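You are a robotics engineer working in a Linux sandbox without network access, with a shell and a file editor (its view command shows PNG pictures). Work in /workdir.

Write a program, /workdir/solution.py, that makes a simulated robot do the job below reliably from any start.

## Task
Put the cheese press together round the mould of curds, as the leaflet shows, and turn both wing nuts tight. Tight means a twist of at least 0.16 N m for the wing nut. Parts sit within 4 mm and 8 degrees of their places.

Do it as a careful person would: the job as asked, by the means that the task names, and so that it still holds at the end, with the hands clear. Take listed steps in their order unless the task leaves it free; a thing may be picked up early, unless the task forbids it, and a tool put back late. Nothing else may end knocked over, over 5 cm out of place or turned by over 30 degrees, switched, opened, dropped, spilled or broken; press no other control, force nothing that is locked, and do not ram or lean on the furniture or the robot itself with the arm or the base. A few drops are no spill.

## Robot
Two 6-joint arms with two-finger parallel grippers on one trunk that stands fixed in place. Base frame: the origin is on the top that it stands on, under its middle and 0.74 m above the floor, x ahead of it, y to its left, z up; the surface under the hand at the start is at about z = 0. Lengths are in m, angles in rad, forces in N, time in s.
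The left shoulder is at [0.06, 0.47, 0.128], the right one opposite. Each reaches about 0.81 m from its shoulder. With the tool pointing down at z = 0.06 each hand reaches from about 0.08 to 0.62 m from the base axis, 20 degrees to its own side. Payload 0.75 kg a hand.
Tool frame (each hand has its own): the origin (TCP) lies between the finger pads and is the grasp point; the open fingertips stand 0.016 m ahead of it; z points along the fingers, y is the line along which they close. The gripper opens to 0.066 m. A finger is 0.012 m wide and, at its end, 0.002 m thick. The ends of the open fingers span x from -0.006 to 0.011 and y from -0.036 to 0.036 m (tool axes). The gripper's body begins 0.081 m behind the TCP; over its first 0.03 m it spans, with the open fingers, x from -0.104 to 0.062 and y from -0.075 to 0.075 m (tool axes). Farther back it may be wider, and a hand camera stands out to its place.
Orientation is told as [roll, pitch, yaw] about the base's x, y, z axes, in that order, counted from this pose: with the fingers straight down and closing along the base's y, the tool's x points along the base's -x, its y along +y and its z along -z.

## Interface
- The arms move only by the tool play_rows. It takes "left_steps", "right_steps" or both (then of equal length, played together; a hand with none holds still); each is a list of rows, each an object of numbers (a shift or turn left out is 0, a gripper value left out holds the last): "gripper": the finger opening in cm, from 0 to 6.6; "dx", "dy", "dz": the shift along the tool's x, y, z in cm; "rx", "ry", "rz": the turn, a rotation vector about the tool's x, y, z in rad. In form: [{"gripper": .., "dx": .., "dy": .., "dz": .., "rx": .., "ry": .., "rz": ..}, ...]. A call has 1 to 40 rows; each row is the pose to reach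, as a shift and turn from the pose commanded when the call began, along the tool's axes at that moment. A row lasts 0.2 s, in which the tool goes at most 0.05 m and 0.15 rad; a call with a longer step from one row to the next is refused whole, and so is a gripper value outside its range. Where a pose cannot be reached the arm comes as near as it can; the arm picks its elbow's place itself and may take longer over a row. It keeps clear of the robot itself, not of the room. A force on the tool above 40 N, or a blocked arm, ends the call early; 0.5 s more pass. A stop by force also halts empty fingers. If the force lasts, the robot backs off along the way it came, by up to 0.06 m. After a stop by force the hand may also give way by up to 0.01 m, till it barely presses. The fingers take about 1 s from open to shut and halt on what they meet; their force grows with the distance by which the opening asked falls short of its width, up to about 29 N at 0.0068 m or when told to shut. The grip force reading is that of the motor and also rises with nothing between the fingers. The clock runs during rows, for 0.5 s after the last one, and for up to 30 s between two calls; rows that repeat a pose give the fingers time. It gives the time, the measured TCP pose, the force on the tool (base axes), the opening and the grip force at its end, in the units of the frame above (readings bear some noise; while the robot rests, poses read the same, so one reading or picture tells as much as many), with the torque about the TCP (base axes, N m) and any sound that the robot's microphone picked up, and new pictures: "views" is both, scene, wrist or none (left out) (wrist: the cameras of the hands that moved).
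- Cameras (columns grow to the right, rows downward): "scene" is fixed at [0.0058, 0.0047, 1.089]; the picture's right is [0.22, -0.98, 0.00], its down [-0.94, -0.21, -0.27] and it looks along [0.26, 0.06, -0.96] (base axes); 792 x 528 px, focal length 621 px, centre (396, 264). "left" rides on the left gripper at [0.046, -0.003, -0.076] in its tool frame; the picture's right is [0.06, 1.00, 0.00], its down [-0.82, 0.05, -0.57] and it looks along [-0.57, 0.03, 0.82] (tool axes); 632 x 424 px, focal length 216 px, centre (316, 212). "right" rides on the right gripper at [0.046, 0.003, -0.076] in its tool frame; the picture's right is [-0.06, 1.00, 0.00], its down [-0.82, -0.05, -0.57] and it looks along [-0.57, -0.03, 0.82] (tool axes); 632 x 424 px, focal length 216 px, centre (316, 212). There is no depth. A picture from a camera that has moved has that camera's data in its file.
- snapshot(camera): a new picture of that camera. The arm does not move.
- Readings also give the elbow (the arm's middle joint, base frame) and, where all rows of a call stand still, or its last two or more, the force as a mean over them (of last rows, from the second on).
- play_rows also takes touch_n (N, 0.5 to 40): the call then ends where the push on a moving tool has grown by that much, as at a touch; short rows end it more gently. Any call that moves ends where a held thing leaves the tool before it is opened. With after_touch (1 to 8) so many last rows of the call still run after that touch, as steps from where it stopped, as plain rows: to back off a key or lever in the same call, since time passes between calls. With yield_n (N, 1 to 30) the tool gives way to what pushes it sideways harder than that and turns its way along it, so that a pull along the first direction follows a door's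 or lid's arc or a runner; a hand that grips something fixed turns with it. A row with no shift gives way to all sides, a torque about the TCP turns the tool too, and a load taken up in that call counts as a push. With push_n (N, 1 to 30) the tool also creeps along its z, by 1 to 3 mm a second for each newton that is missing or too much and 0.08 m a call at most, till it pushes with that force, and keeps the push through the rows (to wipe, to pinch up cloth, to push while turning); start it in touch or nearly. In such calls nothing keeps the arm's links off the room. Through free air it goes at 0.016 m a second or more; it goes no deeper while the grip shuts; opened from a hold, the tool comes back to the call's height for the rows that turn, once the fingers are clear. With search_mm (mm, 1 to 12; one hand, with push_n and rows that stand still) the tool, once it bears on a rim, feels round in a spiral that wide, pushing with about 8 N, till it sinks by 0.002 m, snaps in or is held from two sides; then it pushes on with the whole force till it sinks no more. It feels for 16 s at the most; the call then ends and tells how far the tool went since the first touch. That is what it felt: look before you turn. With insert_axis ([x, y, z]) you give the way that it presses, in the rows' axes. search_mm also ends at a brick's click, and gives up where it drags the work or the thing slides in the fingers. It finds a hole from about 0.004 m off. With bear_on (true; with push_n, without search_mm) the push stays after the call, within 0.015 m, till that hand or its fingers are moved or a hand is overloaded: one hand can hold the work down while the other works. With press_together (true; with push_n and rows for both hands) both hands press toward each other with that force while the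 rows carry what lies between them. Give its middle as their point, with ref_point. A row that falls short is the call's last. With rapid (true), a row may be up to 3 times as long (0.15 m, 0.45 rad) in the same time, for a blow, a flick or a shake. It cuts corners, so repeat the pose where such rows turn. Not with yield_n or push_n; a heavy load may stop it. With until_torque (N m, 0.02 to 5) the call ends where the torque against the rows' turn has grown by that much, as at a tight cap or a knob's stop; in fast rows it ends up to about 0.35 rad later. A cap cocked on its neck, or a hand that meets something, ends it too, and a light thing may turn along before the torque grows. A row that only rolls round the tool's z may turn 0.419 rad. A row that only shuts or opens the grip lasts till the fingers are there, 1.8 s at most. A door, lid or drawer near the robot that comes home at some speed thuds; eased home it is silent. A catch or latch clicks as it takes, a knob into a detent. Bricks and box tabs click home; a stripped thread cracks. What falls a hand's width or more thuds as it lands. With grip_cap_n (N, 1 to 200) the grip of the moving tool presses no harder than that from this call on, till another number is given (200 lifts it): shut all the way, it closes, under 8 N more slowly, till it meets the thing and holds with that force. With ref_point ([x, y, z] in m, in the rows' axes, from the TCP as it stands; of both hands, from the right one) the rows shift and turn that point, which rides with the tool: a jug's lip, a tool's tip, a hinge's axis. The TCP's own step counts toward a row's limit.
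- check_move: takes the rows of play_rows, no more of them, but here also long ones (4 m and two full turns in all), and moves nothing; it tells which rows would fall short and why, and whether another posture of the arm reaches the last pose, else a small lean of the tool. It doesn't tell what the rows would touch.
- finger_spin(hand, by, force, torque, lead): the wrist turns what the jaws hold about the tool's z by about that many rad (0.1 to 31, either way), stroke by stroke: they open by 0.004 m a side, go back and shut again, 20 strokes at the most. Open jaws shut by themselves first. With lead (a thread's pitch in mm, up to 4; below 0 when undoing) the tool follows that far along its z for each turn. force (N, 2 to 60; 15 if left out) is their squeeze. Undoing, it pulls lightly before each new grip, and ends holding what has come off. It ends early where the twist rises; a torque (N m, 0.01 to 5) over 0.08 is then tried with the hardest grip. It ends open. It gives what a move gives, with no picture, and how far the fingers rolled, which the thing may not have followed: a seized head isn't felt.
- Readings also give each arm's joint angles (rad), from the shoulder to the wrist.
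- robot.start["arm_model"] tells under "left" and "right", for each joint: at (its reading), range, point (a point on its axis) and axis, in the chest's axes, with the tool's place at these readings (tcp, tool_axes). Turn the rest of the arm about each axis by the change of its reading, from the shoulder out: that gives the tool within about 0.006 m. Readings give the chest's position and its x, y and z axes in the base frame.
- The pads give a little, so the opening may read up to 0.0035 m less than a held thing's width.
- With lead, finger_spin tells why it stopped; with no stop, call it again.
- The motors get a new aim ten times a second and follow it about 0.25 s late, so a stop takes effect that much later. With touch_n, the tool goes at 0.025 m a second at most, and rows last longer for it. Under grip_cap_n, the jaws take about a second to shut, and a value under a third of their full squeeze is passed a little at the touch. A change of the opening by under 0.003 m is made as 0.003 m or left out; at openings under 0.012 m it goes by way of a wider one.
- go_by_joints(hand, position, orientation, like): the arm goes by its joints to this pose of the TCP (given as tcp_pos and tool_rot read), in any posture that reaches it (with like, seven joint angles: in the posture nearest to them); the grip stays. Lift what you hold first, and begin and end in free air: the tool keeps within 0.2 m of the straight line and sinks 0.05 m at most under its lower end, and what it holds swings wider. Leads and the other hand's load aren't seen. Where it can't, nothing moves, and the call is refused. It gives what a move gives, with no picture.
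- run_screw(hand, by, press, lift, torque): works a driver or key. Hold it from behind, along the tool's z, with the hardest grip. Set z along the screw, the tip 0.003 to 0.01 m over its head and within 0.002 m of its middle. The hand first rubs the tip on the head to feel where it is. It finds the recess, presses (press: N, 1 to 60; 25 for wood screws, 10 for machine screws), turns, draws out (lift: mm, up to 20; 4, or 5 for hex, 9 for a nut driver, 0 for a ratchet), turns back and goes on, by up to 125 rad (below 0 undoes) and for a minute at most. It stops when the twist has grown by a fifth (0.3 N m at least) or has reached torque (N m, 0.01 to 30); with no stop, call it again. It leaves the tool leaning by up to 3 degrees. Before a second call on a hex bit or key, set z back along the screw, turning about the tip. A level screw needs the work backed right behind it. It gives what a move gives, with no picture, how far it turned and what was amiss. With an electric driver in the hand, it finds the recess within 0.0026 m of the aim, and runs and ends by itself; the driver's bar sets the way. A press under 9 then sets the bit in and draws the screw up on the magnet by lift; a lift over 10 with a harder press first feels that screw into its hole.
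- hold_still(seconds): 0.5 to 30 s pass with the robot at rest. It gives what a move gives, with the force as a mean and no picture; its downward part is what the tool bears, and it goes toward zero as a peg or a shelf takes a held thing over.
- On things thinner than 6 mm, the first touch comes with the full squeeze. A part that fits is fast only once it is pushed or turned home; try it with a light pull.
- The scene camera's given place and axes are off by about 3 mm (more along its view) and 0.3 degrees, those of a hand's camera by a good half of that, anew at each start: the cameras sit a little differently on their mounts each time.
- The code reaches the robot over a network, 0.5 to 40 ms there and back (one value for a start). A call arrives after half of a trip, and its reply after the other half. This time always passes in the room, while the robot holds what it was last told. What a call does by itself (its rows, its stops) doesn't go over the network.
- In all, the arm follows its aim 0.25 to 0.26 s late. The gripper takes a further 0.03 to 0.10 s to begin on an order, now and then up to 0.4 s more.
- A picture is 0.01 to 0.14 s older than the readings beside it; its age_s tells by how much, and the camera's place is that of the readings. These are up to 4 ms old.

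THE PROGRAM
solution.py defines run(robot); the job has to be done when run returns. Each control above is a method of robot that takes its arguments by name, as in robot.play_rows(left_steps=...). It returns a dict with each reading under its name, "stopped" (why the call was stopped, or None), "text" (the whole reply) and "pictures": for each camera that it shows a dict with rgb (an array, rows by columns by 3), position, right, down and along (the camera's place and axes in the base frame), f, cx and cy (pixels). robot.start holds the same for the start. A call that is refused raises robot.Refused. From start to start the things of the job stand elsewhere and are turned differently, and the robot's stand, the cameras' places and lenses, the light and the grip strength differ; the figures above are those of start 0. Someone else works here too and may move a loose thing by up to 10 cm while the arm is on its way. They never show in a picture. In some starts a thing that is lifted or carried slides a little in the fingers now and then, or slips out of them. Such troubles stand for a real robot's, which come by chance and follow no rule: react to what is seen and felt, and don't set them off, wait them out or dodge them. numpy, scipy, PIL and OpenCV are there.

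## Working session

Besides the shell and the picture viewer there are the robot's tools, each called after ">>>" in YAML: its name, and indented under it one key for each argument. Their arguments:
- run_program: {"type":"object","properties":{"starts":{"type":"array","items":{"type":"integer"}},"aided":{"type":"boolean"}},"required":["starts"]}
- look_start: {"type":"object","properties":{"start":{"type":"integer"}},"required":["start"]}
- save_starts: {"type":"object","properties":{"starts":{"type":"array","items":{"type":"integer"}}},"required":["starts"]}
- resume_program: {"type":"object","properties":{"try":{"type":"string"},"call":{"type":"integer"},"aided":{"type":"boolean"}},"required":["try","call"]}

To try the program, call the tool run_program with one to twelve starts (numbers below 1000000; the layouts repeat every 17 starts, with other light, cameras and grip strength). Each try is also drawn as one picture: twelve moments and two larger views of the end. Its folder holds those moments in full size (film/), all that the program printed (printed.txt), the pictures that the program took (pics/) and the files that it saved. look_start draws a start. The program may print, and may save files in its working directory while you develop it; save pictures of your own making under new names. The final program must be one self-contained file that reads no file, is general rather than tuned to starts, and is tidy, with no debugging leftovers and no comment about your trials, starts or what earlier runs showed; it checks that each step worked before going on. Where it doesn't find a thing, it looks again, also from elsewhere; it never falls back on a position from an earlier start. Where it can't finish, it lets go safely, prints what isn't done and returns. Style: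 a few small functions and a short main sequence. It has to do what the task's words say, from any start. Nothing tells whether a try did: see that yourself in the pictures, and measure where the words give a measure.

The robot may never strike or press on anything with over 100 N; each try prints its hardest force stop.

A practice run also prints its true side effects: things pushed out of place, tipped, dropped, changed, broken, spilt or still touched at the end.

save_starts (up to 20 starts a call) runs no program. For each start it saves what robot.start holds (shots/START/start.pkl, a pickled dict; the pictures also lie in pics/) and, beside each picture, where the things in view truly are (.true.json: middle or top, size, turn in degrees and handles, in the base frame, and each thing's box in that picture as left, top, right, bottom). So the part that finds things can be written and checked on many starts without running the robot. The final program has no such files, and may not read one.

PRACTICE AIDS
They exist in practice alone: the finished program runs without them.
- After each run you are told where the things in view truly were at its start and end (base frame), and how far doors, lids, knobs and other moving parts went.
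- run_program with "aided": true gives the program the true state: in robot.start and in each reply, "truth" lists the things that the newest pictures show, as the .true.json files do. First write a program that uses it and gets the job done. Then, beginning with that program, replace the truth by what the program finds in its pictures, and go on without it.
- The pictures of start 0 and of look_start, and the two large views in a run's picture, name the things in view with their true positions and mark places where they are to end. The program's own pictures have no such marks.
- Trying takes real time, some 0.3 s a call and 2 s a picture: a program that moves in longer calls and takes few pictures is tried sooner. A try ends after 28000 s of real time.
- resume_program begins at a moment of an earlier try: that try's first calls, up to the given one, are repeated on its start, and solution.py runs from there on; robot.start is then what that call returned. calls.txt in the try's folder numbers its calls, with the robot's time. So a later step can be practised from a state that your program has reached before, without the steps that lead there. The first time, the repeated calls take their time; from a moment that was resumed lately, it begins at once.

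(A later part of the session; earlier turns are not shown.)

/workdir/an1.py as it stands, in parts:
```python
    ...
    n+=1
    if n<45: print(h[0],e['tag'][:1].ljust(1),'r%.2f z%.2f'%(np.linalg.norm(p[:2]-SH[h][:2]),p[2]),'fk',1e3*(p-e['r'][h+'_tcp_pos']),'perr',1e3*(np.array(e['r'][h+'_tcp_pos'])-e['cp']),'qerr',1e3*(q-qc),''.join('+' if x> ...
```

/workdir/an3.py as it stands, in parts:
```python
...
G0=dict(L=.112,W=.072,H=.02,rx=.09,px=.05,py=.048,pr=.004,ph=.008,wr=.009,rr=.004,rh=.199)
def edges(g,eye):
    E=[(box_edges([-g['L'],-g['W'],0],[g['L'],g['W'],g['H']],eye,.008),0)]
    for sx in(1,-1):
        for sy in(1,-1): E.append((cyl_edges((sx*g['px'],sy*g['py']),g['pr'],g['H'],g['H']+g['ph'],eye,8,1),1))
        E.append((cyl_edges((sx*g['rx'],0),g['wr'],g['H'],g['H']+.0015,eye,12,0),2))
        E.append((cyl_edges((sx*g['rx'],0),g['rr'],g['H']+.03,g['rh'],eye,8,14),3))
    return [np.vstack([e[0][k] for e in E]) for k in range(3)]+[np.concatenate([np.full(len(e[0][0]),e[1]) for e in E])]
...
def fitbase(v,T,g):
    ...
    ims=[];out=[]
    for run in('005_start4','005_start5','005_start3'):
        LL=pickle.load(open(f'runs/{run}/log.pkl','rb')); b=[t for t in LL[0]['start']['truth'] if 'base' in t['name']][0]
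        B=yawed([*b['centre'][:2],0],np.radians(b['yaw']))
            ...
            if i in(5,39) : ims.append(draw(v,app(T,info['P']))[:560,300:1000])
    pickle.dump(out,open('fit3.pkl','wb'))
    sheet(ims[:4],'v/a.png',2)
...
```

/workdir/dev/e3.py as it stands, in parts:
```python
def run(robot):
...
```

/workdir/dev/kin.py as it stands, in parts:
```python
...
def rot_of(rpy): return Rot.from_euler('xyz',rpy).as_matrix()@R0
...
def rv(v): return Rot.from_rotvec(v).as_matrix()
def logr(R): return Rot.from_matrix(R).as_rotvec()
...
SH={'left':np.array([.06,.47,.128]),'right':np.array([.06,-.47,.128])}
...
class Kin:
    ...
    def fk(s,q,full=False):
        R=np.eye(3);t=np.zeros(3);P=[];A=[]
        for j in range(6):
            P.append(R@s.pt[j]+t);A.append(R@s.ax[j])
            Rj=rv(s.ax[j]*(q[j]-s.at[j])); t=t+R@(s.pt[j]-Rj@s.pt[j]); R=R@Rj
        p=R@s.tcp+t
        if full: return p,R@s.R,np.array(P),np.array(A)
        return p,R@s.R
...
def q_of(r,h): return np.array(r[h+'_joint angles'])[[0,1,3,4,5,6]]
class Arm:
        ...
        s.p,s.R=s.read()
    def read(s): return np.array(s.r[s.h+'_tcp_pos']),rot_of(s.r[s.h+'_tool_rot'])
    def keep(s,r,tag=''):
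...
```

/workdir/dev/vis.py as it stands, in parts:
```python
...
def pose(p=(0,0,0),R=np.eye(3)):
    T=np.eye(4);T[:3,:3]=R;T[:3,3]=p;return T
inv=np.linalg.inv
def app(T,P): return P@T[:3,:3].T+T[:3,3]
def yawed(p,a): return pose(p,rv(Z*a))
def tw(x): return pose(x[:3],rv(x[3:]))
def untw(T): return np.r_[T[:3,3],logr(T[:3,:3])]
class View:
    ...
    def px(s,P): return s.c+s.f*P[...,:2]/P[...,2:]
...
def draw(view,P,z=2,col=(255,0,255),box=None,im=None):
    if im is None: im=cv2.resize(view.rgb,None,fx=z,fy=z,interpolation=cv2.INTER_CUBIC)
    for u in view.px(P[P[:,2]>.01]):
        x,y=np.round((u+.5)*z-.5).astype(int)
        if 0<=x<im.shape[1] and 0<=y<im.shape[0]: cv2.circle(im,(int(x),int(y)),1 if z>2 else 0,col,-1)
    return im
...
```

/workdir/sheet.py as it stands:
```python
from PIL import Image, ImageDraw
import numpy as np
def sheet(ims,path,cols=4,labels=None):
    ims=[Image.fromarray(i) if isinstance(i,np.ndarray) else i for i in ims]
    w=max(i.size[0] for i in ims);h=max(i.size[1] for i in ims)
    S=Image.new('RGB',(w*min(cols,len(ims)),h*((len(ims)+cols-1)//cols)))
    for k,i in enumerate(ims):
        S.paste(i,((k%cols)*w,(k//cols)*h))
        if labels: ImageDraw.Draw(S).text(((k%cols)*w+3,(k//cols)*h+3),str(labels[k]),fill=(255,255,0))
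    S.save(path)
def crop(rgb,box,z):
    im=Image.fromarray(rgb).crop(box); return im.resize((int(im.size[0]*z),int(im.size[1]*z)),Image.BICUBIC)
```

View /workdir/v/a.png

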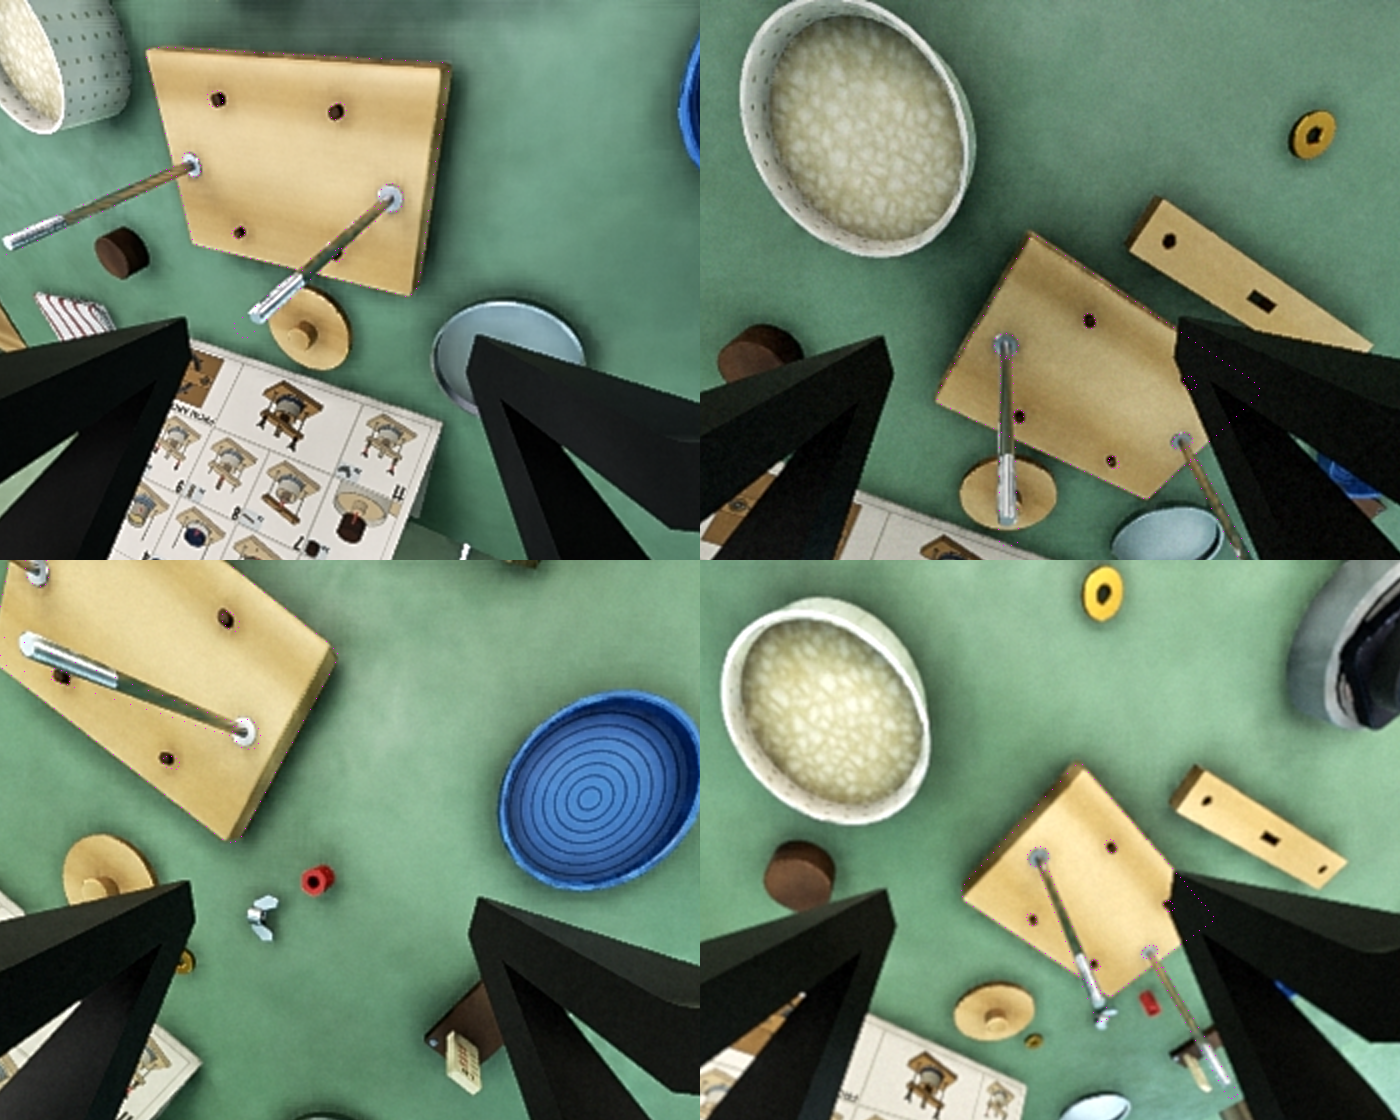

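```bash
cd /workdir; cat > an4.py <<'EOF'
from an3 import *
g=dict(G0); out=pickle.load(open('fit3.pkl','rb'))
pics=[]
for run in('005_start4','005_start5','005_start3'):
    pics+=[e['pic'] for e in pickle.load(open(f'runs/{run}/log.pkl','rb')) if 'pic' in e and 'h' in e]
keys=['W','H','rx','px','py','pr','ph','wr','rr','rh']
for it in range(3):
    Hs=0;bs=0;new=[]
    for o,pic in zip(out,pics):
        if it<2 and o[2]=='wig': new.append(o); continue
        v=View(pic);T,info=fitbase(v,o[6],g); new.append(o[:6]+(T,info))
        eye=inv(T)[:3,3];P=edges(g,eye)[0]
        if P.shape!=info['P'].shape or np.abs(P-info['P']).max()>.001: continue
        ok=info['ok'];n=info['n'][ok];tg=info['tgt'][ok]
        f=lambda T,P:np.sum((v.px(app(T,P[ok]))-tg)*n,1)
        r=f(T,P);Jx=np.array([(f(T@tw(np.eye(6)[i]*1e-5),P)-r)/1e-5 for i in range(6)]).T
        Jg=[]
        for k in keys:
            P2=edges({**g,k:g[k]+1e-6},eye)[0]; Jg.append((f(T,P2)-r)/1e-6 if P2.shape==P.shape else 0*r)
        Jg=np.array(Jg+[np.where(info['k'][ok]==0,1.,0),np.where(info['k'][ok]==3,1.,0)]).T
        w=1/np.sqrt(1+(r/.5)**2);Jx*=w[:,None];Jg*=w[:,None];r=r*w
        Q=Jg-Jx@np.linalg.lstsq(Jx,Jg,rcond=None)[0]; Hs=Hs+Q.T@Q;bs=bs+Q.T@r
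    d=-np.linalg.solve(Hs,bs); out=new
    for k,x in zip(keys,d): g[k]+=x*1.3
    print({k:round(float(x)*1e3,2) for k,x in g.items()},d[-2:],np.median([np.median(abs(o[-1]['res'])) for o in out]))
pickle.dump(out,open('fit4.pkl','wb'))
for o in out[:64]:
    Ttrue=o[5]@inv(o[6]); h=o[1]; Tr=pose(o[3][h+'_tcp_pos'],rot_of(o[3][h+'_tool_rot'])); Tt=Ttrue@inv(o[4])@Tr
    if h=='left': print(h[0],o[2][0],q_of(o[3],h),'dp',1e3*(Tt-Tr)[:3,3],'dr',np.degrees(logr(Tt[:3,:3]@Tr[:3,:3].T)))
EOF
time python3 an4.py | sed 's/  */ /g'
```

```text
{'L': 112.0, 'W': 71.99, 'H': 20.4, 'rx': 89.65, 'px': 48.98, 'py': 47.87, 'pr': 3.74, 'ph': 7.51, 'wr': 8.8, 'rr': 3.98, 'rh': 199.46} [ 0.08 -0.09] 0.3161580466858851
{'L': 112.0, 'W': 72.0, 'H': 21.92, 'rx': 89.14, 'px': 48.02, 'py': 47.7, 'pr': 3.58, 'ph': 7.26, 'wr': 8.71, 'rr': 3.96, 'rh': 201.05} [-0.05 -0.09] 0.29088239745868927
{'L': 112.0, 'W': 72.07, 'H': 24.79, 'rx': 88.72, 'px': 47.62, 'py': 47.55, 'pr': 3.58, 'ph': 7.32, 'wr': 8.67, 'rr': 3.92, 'rh': 203.96} [-0.14 -0.07] 0.22152260639385304
l b [ 0.99 0.2 1.25 0.18 1.64 -0.06] dp [-1.18 1.86 -5.73] dr [ 0.55 -2.13 2.19]
l b [ 1.14 -0.21 1.7 -0.18 1.12 -0.87] dp [ -71.94 -195.37 -100.08] dr [ 29.96 -24.1 11.79]
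l b [ 0.79 -0.26 1.67 0.28 1.51 -0.17] dp [-1.19 4.74 -9.71] dr [ 0.92 -1.55 2.08]
l b [ 0.66 -0.23 1.74 0.29 1.19 0.57] dp [-2. 2.71 -7.99] dr [ 0.76 -0.86 1.68]
l w [ 0.66 -0.23 1.7 0.28 1.24 0.59] dp [-2.23 3.51 -7.43] dr [ 0.75 -0.91 1.78]
l w [ 0.66 -0.23 1.74 0.28 1.19 0.58] dp [-2.8 3.53 -8.58] dr [ 0.6 -1.02 1.73]
l w [ 0.59 -0.22 1.74 0.31 1.21 0.51] dp [-2.98 3.59 -7.28] dr [ 1.01 -0.74 1.74]
l w [ 0.65 -0.22 1.74 0.29 1.19 0.57] dp [-1.8 2.98 -7.97] dr [ 0.77 -0.82 1.61]
l b [ 0.81 -0.38 1.9 0.24 0.97 -0.17] dp [-2.63 3.54 -5.55] dr [ 0.39 -0.77 1.45]
l b [ 1.18 -0.19 1.9 -0.46 0.79 0.98] dp [-91.81 45.38 -54.18] dr [-12.28 -33.66 7.65]
l b [ 0.93 0.2 1.25 0.09 1.48 -0.03] dp [ 0.28 0.81 -2.31] dr [ 0.75 -1.31 1.97]
l b [0.47 0.2 1.22 0.3 1.59 1.39] dp [ 7.08 26.89 -19.79] dr [-4.27 1.05 1.71]
l w [0.47 0.21 1.16 0.3 1.64 1.41] dp [ 5.7 23.25 -17.41] dr [-3.01 0.65 2.08]
l w [0.47 0.21 1.22 0.3 1.59 1.4 ] dp [ 7.36 24.38 -18.97] dr [-3.67 1.13 1.78]
l w [0.42 0.23 1.18 0.3 1.62 1.36] dp [ 10.46 28.2 -22.97] dr [-4.47 1.92 1.72]
l w [0.46 0.22 1.2 0.3 1.6 1.39] dp [ 9.21 26.33 -19.96] dr [-4.16 1.51 1.64]
l b [ 0.6 -0.28 1.95 0.48 0.99 -0.37] dp [-4.01 3.36 -9.24] dr [ 1.14 -0.57 1.12]
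l b [ 1.18 0.17 1.19 -0.03 1.39 -1.26] dp [ 7.49 -6.41 11.1 ] dr [1.74 0.04 1.79]
l b [ 0.6 -0.28 1.76 0.32 1.33 -0.21] dp [-2.45 5.24 -4.75] dr [ 1.56 -0.6 1.97]
l b [ 0.82 0.03 1.37 -0.04 1.59 -1.7 ] dp [ 0.72 4.7 -3.42] dr [ 0.51 -2.09 2.44]
l w [ 0.82 0.04 1.31 -0.04 1.64 -1.7 ] dp [ 1.29 4.3 -2.77] dr [ 0.59 -1.95 2.59]
l w [ 0.82 0.04 1.35 -0.04 1.59 -1.7 ] dp [ 1.45 3.58 -2.49] dr [ 0.68 -1.92 2.44]
l w [ 0.77 0.04 1.36 -0.04 1.59 -1.76] dp [ 1.19 4.33 -2.9 ] dr [ 0.8 -1.93 2.42]
l w [ 0.82 0.04 1.36 -0.04 1.59 -1.71] dp [ 1.71 3.81 -2.45] dr [ 0.66 -1.88 2.47]
l b [ 0.9 -0.25 1.8 0.33 1.11 -0.23] dp [-1.65 3.3 -6.55] dr [ 0.61 -0.99 1.4 ]
l b [ 0.72 0.15 1.32 0.12 1.55 -1.91] dp [ 1.63 4.27 -4.78] dr [ 1.22 -1.51 2.26]
l b [ 1.01 0.05 1.62 -0.38 0.81 0.26] dp [ -9.54 -179.03 -19.45] dr [21.51 -5.44 14.33]
l b [ 0.66 0.16 1.25 0.07 1.24 -1.51] dp [ 0.33 5.64 -9.55] dr [-0.14 -0.88 2.21]
l w [ 0.66 0.18 1.18 0.07 1.3 -1.51] dp [-0.99 2.11 -4.03] dr [ 0.86 -1.16 2.38]
l w [ 0.66 0.18 1.23 0.07 1.25 -1.51] dp [ 0.18 5.24 -5.58] dr [ 0.35 -0.89 2.29]
l w [ 0.61 0.18 1.23 0.09 1.25 -1.56] dp [-0.15 6.36 -6.33] dr [ 0.27 -0.93 2.34]
l w [ 0.65 0.18 1.23 0.07 1.24 -1.52] dp [ 0.04 5.11 -5.24] dr [ 0.42 -0.97 2.25]
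real	0m53.807s
user	0m53.524s
sys	0m0.353s
```

```bash
cd /workdir; python3 - <<'EOF'
import re
s=open('an4.py').read()
s=s.replace("g=dict(G0); out=pickle.load(open('fit3.pkl','rb'))","g={k:v/1e3 for k,v in {'L': 112.0, 'W': 72.0, 'H': 25, 'rx': 88.5, 'px': 47.5, 'py': 47.5, 'pr': 3.5, 'ph': 7.3, 'wr': 8.6, 'rr': 3.95, 'rh': 203}.items()}; out=pickle.load(open('fit3.pkl','rb'))")
s=s.replace("v=View(pic);T,info=fitbase(v,o[6],g); new","v=View(pic);T,info=fitbase(v,inv(v.T)@o[5],g); new")
s=s.replace("        eye=inv(T)","        if np.median(abs(info['res']))>.3 or info['ok'].mean()<.6: continue\n        eye=inv(T)").replace("range(3):\n    Hs","range(5):\n    Hs").replace("it<2","it<4").replace("x*1.3","x*1.1")
s=s[:s.index('for o in out[:64]')]
open('an4.py','w').write(s)
EOF
time python3 an4.py; python3 - <<'EOF'
from an3 import *
L=[e for e in pickle.load(open('runs/005_start4/log.pkl','rb')) if 'pic' in e and 'h' in e]
out=pickle.load(open('fit4.pkl','rb'))
v=View(L[3]['pic']);o=out[3]
im=draw(v,app(o[6],o[7]['P']),z=5); u=v.px(app(o[6],o[7]['P']));lo=np.maximum(0,(u.min(0)-5)*5).astype(int);hi=((u.max(0)+5)*5).astype(int)
Image.fromarray(im[lo[1]:hi[1],lo[0]:hi[0]]).save('v/a.png')
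EOF
```

```text
{'L': 112.0, 'W': 72.0, 'H': 25.49, 'rx': 88.42, 'px': 47.48, 'py': 47.46, 'pr': 3.53, 'ph': 7.35, 'wr': 8.64, 'rr': 3.87, 'rh': 203.08} [-0.2  -0.04] 0.24725194973427614
{'L': 112.0, 'W': 72.0, 'H': 25.75, 'rx': 88.4, 'px': 47.48, 'py': 47.45, 'pr': 3.54, 'ph': 7.36, 'wr': 8.66, 'rr': 3.82, 'rh': 202.91} [-0.2  -0.01] 0.2539329852881823
{'L': 112.0, 'W': 72.0, 'H': 25.73, 'rx': 88.39, 'px': 47.47, 'py': 47.44, 'pr': 3.54, 'ph': 7.38, 'wr': 8.67, 'rr': 3.8, 'rh': 202.29} [-0.2  -0.02] 0.2535867409842045
{'L': 112.0, 'W': 71.99, 'H': 25.74, 'rx': 88.4, 'px': 47.47, 'py': 47.44, 'pr': 3.55, 'ph': 7.38, 'wr': 8.67, 'rr': 3.81, 'rh': 201.58} [-0.2  -0.03] 0.253327321635491
{'L': 112.0, 'W': 72.05, 'H': 25.71, 'rx': 88.39, 'px': 47.48, 'py': 47.45, 'pr': 3.54, 'ph': 7.45, 'wr': 8.66, 'rr': 3.81, 'rh': 200.96} [-0.19 -0.03] 0.1891341233388316
real	1m14.714s
user	1m14.281s
sys	0m0.392s
```

View /workdir/v/a.png

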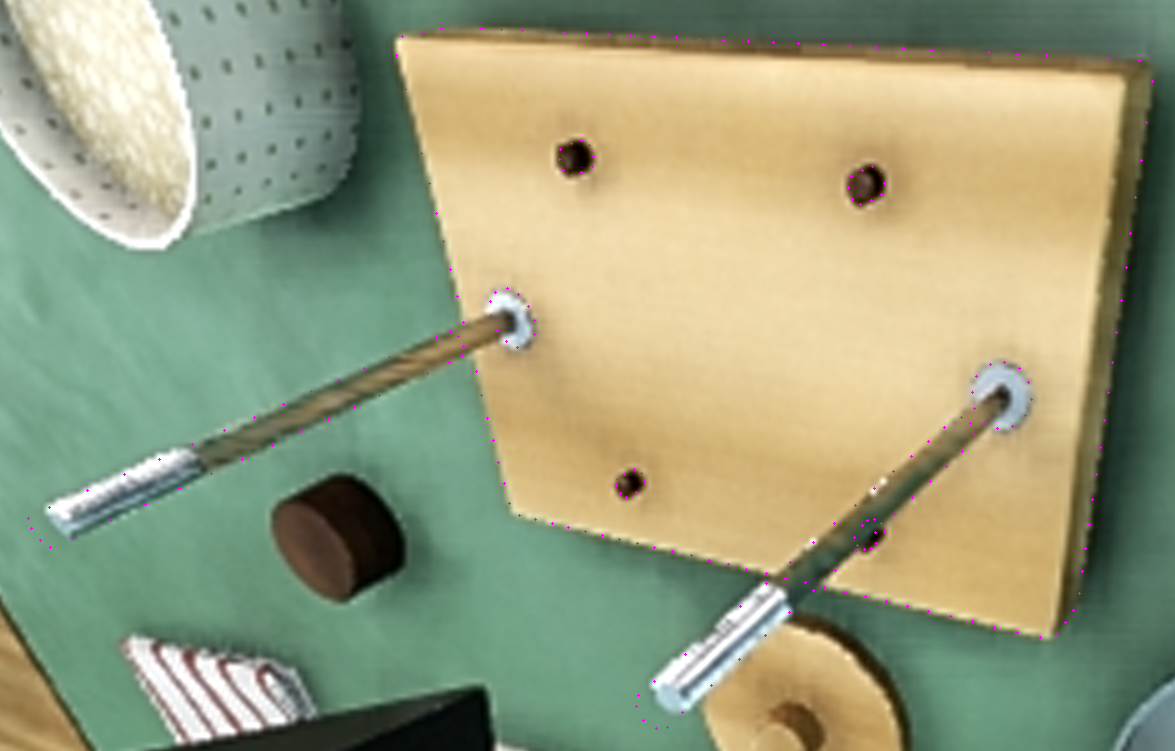

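```bash
cd /workdir
cat > an5.py <<'EOF'
from an3 import *
g={k:v/1e3 for k,v in {'L': 111.8, 'W': 71.8, 'H': 25, 'rx': 88.1, 'px': 47.3, 'py': 47.3, 'pr': 3.5, 'ph': 7.4, 'wr': 8.6, 'rr': 3.8, 'rh': 198}.items()}
out=[]
for run in('005_start4','005_start5','005_start3'):
    LL=pickle.load(open(f'runs/{run}/log.pkl','rb')); b=[t for t in LL[0]['start']['truth'] if 'base' in t['name']][0]
    B=yawed([*b['centre'][:2],0],np.radians(b['yaw']))
    for e in LL:
        if 'pic' not in e or 'h' not in e: continue
        v=View(e['pic']); T,info=fitbase(v,inv(v.T)@B,g)
        ok=info['ok'];n=info['n'][ok];tg=info['tgt'][ok];P=info['P']
        f=lambda T:np.sum((v.px(app(T,P[ok]))-tg)*n,1)
        r=f(T);J=np.array([(f(T@tw(np.eye(6)[i]*1e-5))-r)/1e-5 for i in range(6)]).T/np.sqrt(1+(r/.5)**2)[:,None]
        out.append(dict(run=run,h=e['h'],tag=e['tag'],r=e['r'],Tc=v.T,B=B,T=T,H=J.T@J,med=np.median(abs(r)),okf=ok.mean(),model=LL[0]['start']['arm_model']))
pickle.dump(out,open('fit5.pkl','wb'))
EOF
python3 an5.py; cat > an6.py <<'EOF'
from an3 import *
out=pickle.load(open('fit5.pkl','rb'))
def grav(K,q):
    p,R,P,A=K.fk(q,True)
    ms=[(.8,(P[1]+P[2])/2,2),(.7,(P[2]+P[4])/2,3),(.9,P[4]+R[:,2]*.09-R[:,0]*.01,6)]
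    return np.array([sum(m*9.81*np.cross(c-P[j],-Z)@A[j] for m,c,n in ms if j<n) for j in range(6)])
for run in('005_start4','005_start5','005_start3'):
  for h in SH:
    O=[o for o in out if o['run']==run and o['h']==h and o['med']<.26 and o['okf']>.6 and np.linalg.norm(untw(inv(o['T'])@inv(o['Tc'])@o['B'])[3:])<.15]
    K=Kin(O[0]['model'][h]); pre=[]
    for o in O:
        q=q_of(o['r'],h); Tr=pose(o['r'][h+'_tcp_pos'],rot_of(o['r'][h+'_tool_rot']))
        C=np.linalg.inv(o['H']/.5**2)+np.diag([.0002]*3+[.001]*3)**2
        pre.append((q,Tr,inv(Tr)@o['Tc'],np.linalg.cholesky(np.linalg.inv(C)).T,grav(K,q),inv(pose(*K.fk(q)))@Tr))
    for mode in (0,1):
        def errs(x):
            E=[]
            for o,(q,Tr,M,S,tau,fix) in zip(O,pre):
                Tt=pose(*K.fk(q+x[:6]+mode*x[15:21]*tau))@fix
                Tp=inv(Tt@M@tw(x[6:12]))@o['B']@tw(np.r_[x[12:14],0,0,0,x[14]])
                E.append(untw(inv(o['T'])@Tp))
            return np.array(E)
        sig=np.array([.04]*6+[.002]*3+[.004]*3+[.0005,.0005,.005]+[.05]*6)
        f=lambda x:np.r_[np.concatenate([p[3]@e for p,e in zip(pre,errs(x))]),x/sig]
        r=least_squares(f,np.zeros(21),loss='soft_l1'); x=r.x;E=errs(x)
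        print(run[-1],h[0],len(O),'off',np.degrees(x[:6]),'cam',x[6:9]*1e3,np.degrees(x[9:12]),'k',1e3*x[16:21],'res',np.median(abs(E[:,:3]),0)*1e3,np.degrees(np.median(abs(E[:,3:]),0)),'chi %.2f'%np.median(abs(r.fun)))
EOF
python3 an6.py | sed 's/  */ /g'
```

```text
4 l 19 off [ 1.04 -0.05 0.35 -2.57 -0.75 2.33] cam [ 0.55 -0.89 -1.48] [ 0.07 -0.11 -0.1 ] k [0. 0. 0. 0. 0.] res [0.23 0.12 0.52] [0.08 0.24 0.05] chi 0.72
4 l 19 off [ 0.93 -0.56 -1.72 -2.45 -0.49 2.35] cam [ 0.7 -2.35 1.29] [ 0.05 -0.14 -0.12] k [ 0.73 8.9 7.34 1.61 -1.31] res [0.16 0.1 0.32] [0.04 0.13 0.04] chi 0.56
4 r 16 off [-1.77 -0.13 0.52 3.69 1.12 -0.01] cam [-0.3 1.34 4.45] [0.17 0.23 0.14] k [0. 0. 0. 0. 0.] res [0.7 0.53 0.96] [0.09 0.17 0.06] chi 0.85
4 r 16 off [-1.78 -1.28 -0.23 3.78 1.12 0.23] cam [0.69 0.38 7.86] [ 0.26 -0.02 -0.01] k [ 1.81 4.05 11.99 16.33 86.58] res [0.47 0.36 0.38] [0.1 0.2 0.05] chi 0.65
5 l 20 off [-0.93 -0.06 0.47 2.01 0.18 0.85] cam [-1.19 -0.81 -1.25] [-0.01 0.04 0.03] k [0. 0. 0. 0. 0.] res [0.3 0.19 0.26] [0.1 0.15 0.07] chi 0.75
5 l 20 off [-1.02 -0.55 1.16 2.07 0.13 0.92] cam [-1.4 -1.46 -0.41] [-0.05 0.08 0.06] k [ 0.58 -2.24 6.93 8.22 -43.87] res [0.27 0.14 0.27] [0.05 0.16 0.07] chi 0.64
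5 r 25 off [ 1.56 0.03 0.46 -2.8 -2.17 -0.43] cam [-0.45 2.84 -0.27] [-0.23 0.06 0.03] k [0. 0. 0. 0. 0.] res [0.45 0.22 0.31] [0.21 0.18 0.07] chi 1.08
5 r 25 off [ 1.5 -0.5 0.94 -2.71 -1.87 -0.46] cam [-0.31 1.3 3.28] [-0.12 0.06 0.03] k [ 0.41 -3.32 21.72 20.42 -19.9 ] res [0.24 0.2 0.32] [0.13 0.2 0.04] chi 0.82
3 l 16 off [ 0.01 -0.2 0.61 1.11 -1.19 -3.56] cam [-1.19 -0.23 3.77] [-0.01 -0.02 0.02] k [0. 0. 0. 0. 0.] res [0.12 0.2 0.34] [0.12 0.05 0.1 ] chi 0.61
3 l 16 off [-0.03 -0.46 0.05 1.13 -1.02 -3.5 ] cam [-1.32 -1.09 4.89] [-0.06 -0.01 0.03] k [ 0.52 1.9 8.25 6.27 10.94] res [0.07 0.22 0.27] [0.14 0.07 0.06] chi 0.50
3 r 29 off [-0.92 -0.03 0.69 2.16 0.34 -1.1 ] cam [-1.28 -0.22 -0.02] [0.14 0.17 0.1 ] k [0. 0. 0. 0. 0.] res [0.23 0.22 0.51] [0.27 0.08 0.12] chi 0.97
3 r 29 off [-0.95 -0.37 0.07 2.16 0.45 -1.07] cam [-1.23 -0.9 0.75] [0.11 0.15 0.1 ] k [ 0.63 2.69 3.55 3.65 23.66] res [0.21 0.24 0.57] [0.26 0.07 0.08] chi 0.82
```

```bash
cd /workdir
cat > an7.py <<'EOF'
import sys; sys.path.insert(0,'dev')
from vis import *
from scipy.optimize import least_squares
np.set_printoptions(precision=4,suppress=True,linewidth=200)
SG={'left':np.array([-1,1,1,-1,1,-1]),'right':np.ones(6)}
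def fk(h,t,x):
    R=rv(Z*t[0]); e=SH[h]+[0,0,x[0]]+R@rv([0,t[1],0])@[x[1],0,x[2]]; R=R@rv([0,t[1]+t[2],0]); w=e+R[:,2]*x[3]
    R=R@rv(Z*t[3])@rv([0,t[4],0])@rv(Z*t[5]); return w+R@x[4:7],R
D=[]
for s in range(17):
    d=pickle.load(open(f'shots/{s}/start.pkl','rb'))
    for h in SH:
        m=d['arm_model'][h]; D.append((h,np.array(m['at'])[[0,1,3,4,5,6]]*SG[h],np.array(m['tcp'])+[0,0,.128],np.array(m['tool_axes']).T))
x0=np.array([0,.06,.3,.3,0,0,.2])
print(np.abs([fk(h,t,x0)[0]-p for h,t,p,R in D]).max(0),np.mean([fk(h,t,x0)[0]-p for h,t,p,R in D],0),np.abs([logr(fk(h,t,x0)[1].T@R) for h,t,p,R in D]).max(0))
E=[]
for run in('003_start0','005_start4','005_start5','005_start3'):
    for e in pickle.load(open(f'runs/{run}/log.pkl','rb')):
        if 'cp' in e: h=e['h'];E.append((h,q_of(e['r'],h)*SG[h],np.array(e['r'][h+'_tcp_pos']),rot_of(e['r'][h+'_tool_rot']),run))
r=least_squares(lambda x:np.concatenate([fk(h,t,x)[0]-p for h,t,p,R,_ in E]),x0); print(r.x,r.fun.std())
for run in('003_start0','005_start4'):
  Q=np.array([t for h,t,p,R,rr in E if h=='left' and rr==run])
  for st in(2*np.pi/4096,2*np.pi/16384,.001,.002,2*np.pi/2048): print(st,abs(np.exp(2j*np.pi*Q/st).mean(0)))
# camera in tool frame
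for h in SH:
  for s in (0,1,2):
    d=pickle.load(open(f'shots/{s}/start.pkl','rb')); M=inv(pose(d[h+'_tcp_pos'],rot_of(d[h+'_tool_rot'])))@View(d['pictures'][h]).T; print(h,untw(M))
EOF
python3 an7.py; python3 -c "
import pickle
from sheet import *
ims=[]
for h in ('left','right'):
  for s in (3,8):
    ims.append(crop(pickle.load(open(f'shots/{s}/start.pkl','rb'))['pictures'][h]['rgb'],(170,140,460,230),2.7))
sheet(ims,'v/a.png',2)"
```

```text
[0.0004 0.0004 0.0006] [ 0.0002 -0.     -0.0004] [0.0002 0.0009 0.0009]
[-0.0001  0.0596  0.3001  0.3    -0.0001  0.      0.1997] 0.0002670007981980894
0.0015339807878856412 [0.1564 0.1512 0.1952 0.364  0.2364 0.0718]
0.0003834951969714103 [0.1075 0.1475 0.0604 0.5383 0.2124 0.2454]
0.001 [1. 1. 1. 1. 1. 1.]
0.002 [0.1746 0.1111 0.1111 0.2381 0.1111 0.1111]
0.0030679615757712823 [0.0451 0.1053 0.1978 0.2324 0.3787 0.1105]
0.0015339807878856412 [0.2226 0.2668 0.1979 0.1952 0.1841 0.029 ]
0.0003834951969714103 [0.1068 0.2246 0.0835 0.1931 0.2967 0.0433]
0.001 [1. 1. 1. 1. 1. 1.]
0.002 [0.4286 0.2571 0.0857 0.2    0.2    0.0286]
0.0030679615757712823 [0.1488 0.1152 0.2218 0.0588 0.0753 0.1157]
left [ 0.046  -0.002  -0.0756 -0.4887 -0.4634  1.4597]
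left [ 0.0454 -0.0022 -0.0756 -0.4888 -0.462   1.4595]
left [ 0.046  -0.0021 -0.0755 -0.4926 -0.462   1.4593]
right [ 0.0484  0.0026 -0.0769 -0.4681 -0.4984  1.5733]
right [ 0.0482  0.0031 -0.077  -0.4659 -0.4994  1.5749]
right [ 0.0483  0.0027 -0.0769 -0.4719 -0.4976  1.5742]
```

View /workdir/v/a.png

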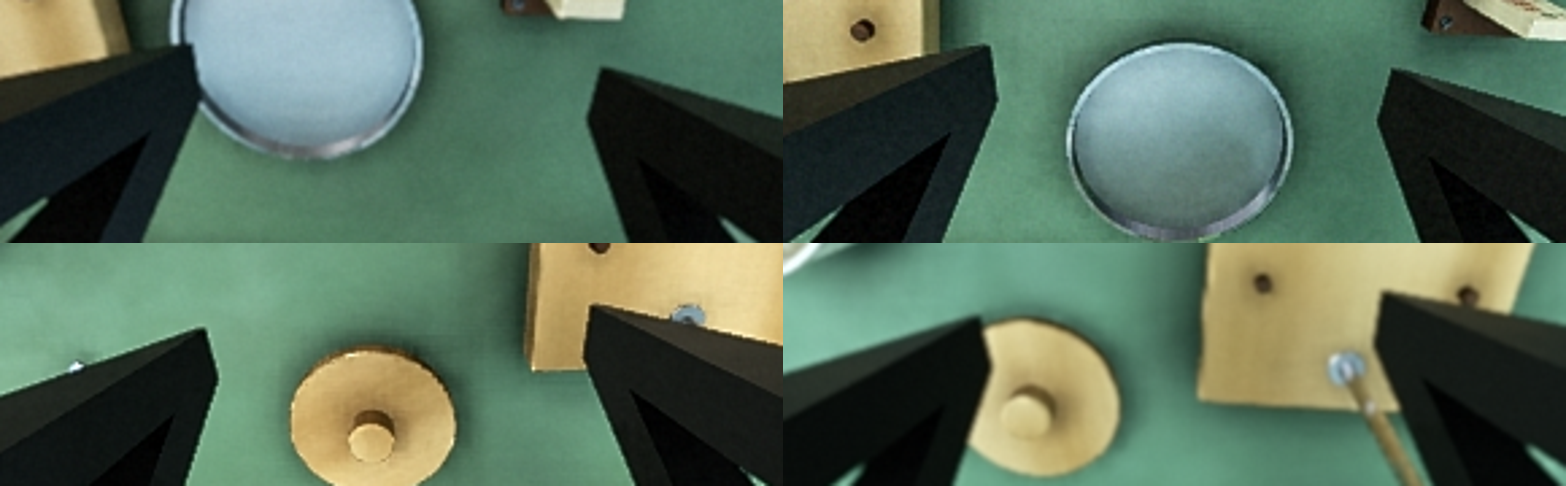

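```bash
cd /workdir; cat > an8.py <<'EOF'
import sys; sys.path.insert(0,'dev')
from vis import *
import json,collections
np.set_printoptions(precision=2,suppress=True,linewidth=200)
S=collections.defaultdict(list);TB=[]
for s in range(17):
    d=pickle.load(open(f'shots/{s}/start.pkl','rb'))
    for c,pic in d['pictures'].items():
        v=View(pic);TB.append(v.table)
        for t in json.load(open(f'shots/{s}/pics/000_{c}.true.json'))['things']:
            l,tp,r,b=t['box'];m=np.zeros(v.v.shape,bool);m[tp:b,l:r]=1
            m&=cv2.erode(((np.hypot(v.a,v.b)>.14)&(v.v>35)).astype(np.uint8),np.ones((3,3)))>0
            if m.sum()>12 and m.sum()>.2*(b-tp)*(r-l): S[t['name']].append([np.median(v.a[m]),np.median(v.b[m]),np.median(v.v[m])/v.table[2],np.median(v.a[m])+v.table[0],np.median(v.b[m])+v.table[1]])
print('table',np.percentile(TB,[0,10,50,90,100],axis=0).T)
for k,x in S.items():
    print(k,len(x),*np.percentile(x,[0,15,50,85,100],axis=0).T[:3])
EOF
python3 an8.py | sed 's/  */ /g'
```

```text
Traceback (most recent call last):
  File "/workdir/an8.py", line 11, in <module>
    l,tp,r,b=t['box'];m=np.zeros(v.v.shape,bool);m[tp:b,l:r]=1
             ~^^^^^^^
KeyError: 'box'
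```

```bash
cd /workdir; sed -i "s/            l,tp,r,b=t\['box'\]/            if 'box' not in t: continue\n            l,tp,r,b=t['box']/" an8.py; python3 an8.py | sed 's/  */ /g'
```

```text
table [[ -0.4 -0.36 -0.3 -0.23 -0.21]
 [ -0.26 -0.23 -0.2 -0.16 -0.12]
 [123. 136. 155. 182. 192. ]]
cheese press base 49 [0.01 0.34 0.39 0.42 0.46] [-0.2 -0.17 -0.14 -0.09 0.22] [0.26 1.2 1.32 1.4 1.54]
drip tray 43 [-0.05 0.03 0.08 0.16 0.21] [0.14 0.16 0.21 0.24 0.27] [0.34 0.81 1.04 1.27 1.5 ]
draining dish 39 [-0.63 -0.41 -0.34 -0.18 0.03] [0.43 0.59 0.64 0.73 0.8 ] [0.37 0.94 1.03 1.09 1.2 ]
curd mould 35 [-0.01 0.21 0.27 0.29 0.31] [0.03 0.06 0.08 0.1 0.27] [0.28 1.01 1.23 1.37 1.55]
wooden follower 44 [0.26 0.35 0.4 0.44 0.49] [-0.24 -0.21 -0.19 -0.12 0.21] [0.6 1.16 1.27 1.4 1.53]
pusher block 27 [0.23 0.5 0.54 0.56 0.59] [-0.14 -0.1 -0.07 -0.04 0.15] [0.34 0.43 0.56 0.66 0.71]
pressure bar 33 [0.31 0.34 0.39 0.42 0.46] [-0.29 -0.19 -0.13 -0.11 -0.07] [0.41 1.27 1.39 1.46 1.59]
pressure gauge 35 [0.28 0.3 0.33 0.35 0.37] [-0.08 -0.06 -0.04 -0.02 0.04] [0.47 0.89 1.1 1.25 1.45]
press spring 58 [0.61 1.11 1.29 1.45 1.63] [-0.06 0.03 0.07 0.11 0.14] [0.48 0.67 0.85 1.04 1.54]
brass collar 51 [0.18 0.29 0.35 0.41 0.5 ] [-0.87 -0.73 -0.61 -0.27 0.06] [0.46 0.67 1.05 1.55 1.77]
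wing nut 34 [-0.11 0.15 0.21 0.26 0.35] [0. 0.17 0.19 0.22 0.25] [0.69 1.1 1.34 1.58 1.76]
leaflet 45 [0.23 0.27 0.3 0.33 0.36] [0.11 0.12 0.14 0.15 0.17] [0.99 1.22 1.34 1.46 1.51]
dairy towel 9 [0.28 0.29 0.31 0.33 0.34] [0.15 0.15 0.17 0.19 0.2 ] [1.33 1.35 1.41 1.51 1.56]
garden cabbage 3 [-0.01 0.03 0.14 0.16 0.17] [-0.36 -0.36 -0.36 -0.3 -0.27] [1.04 1.05 1.07 1.22 1.28]
```

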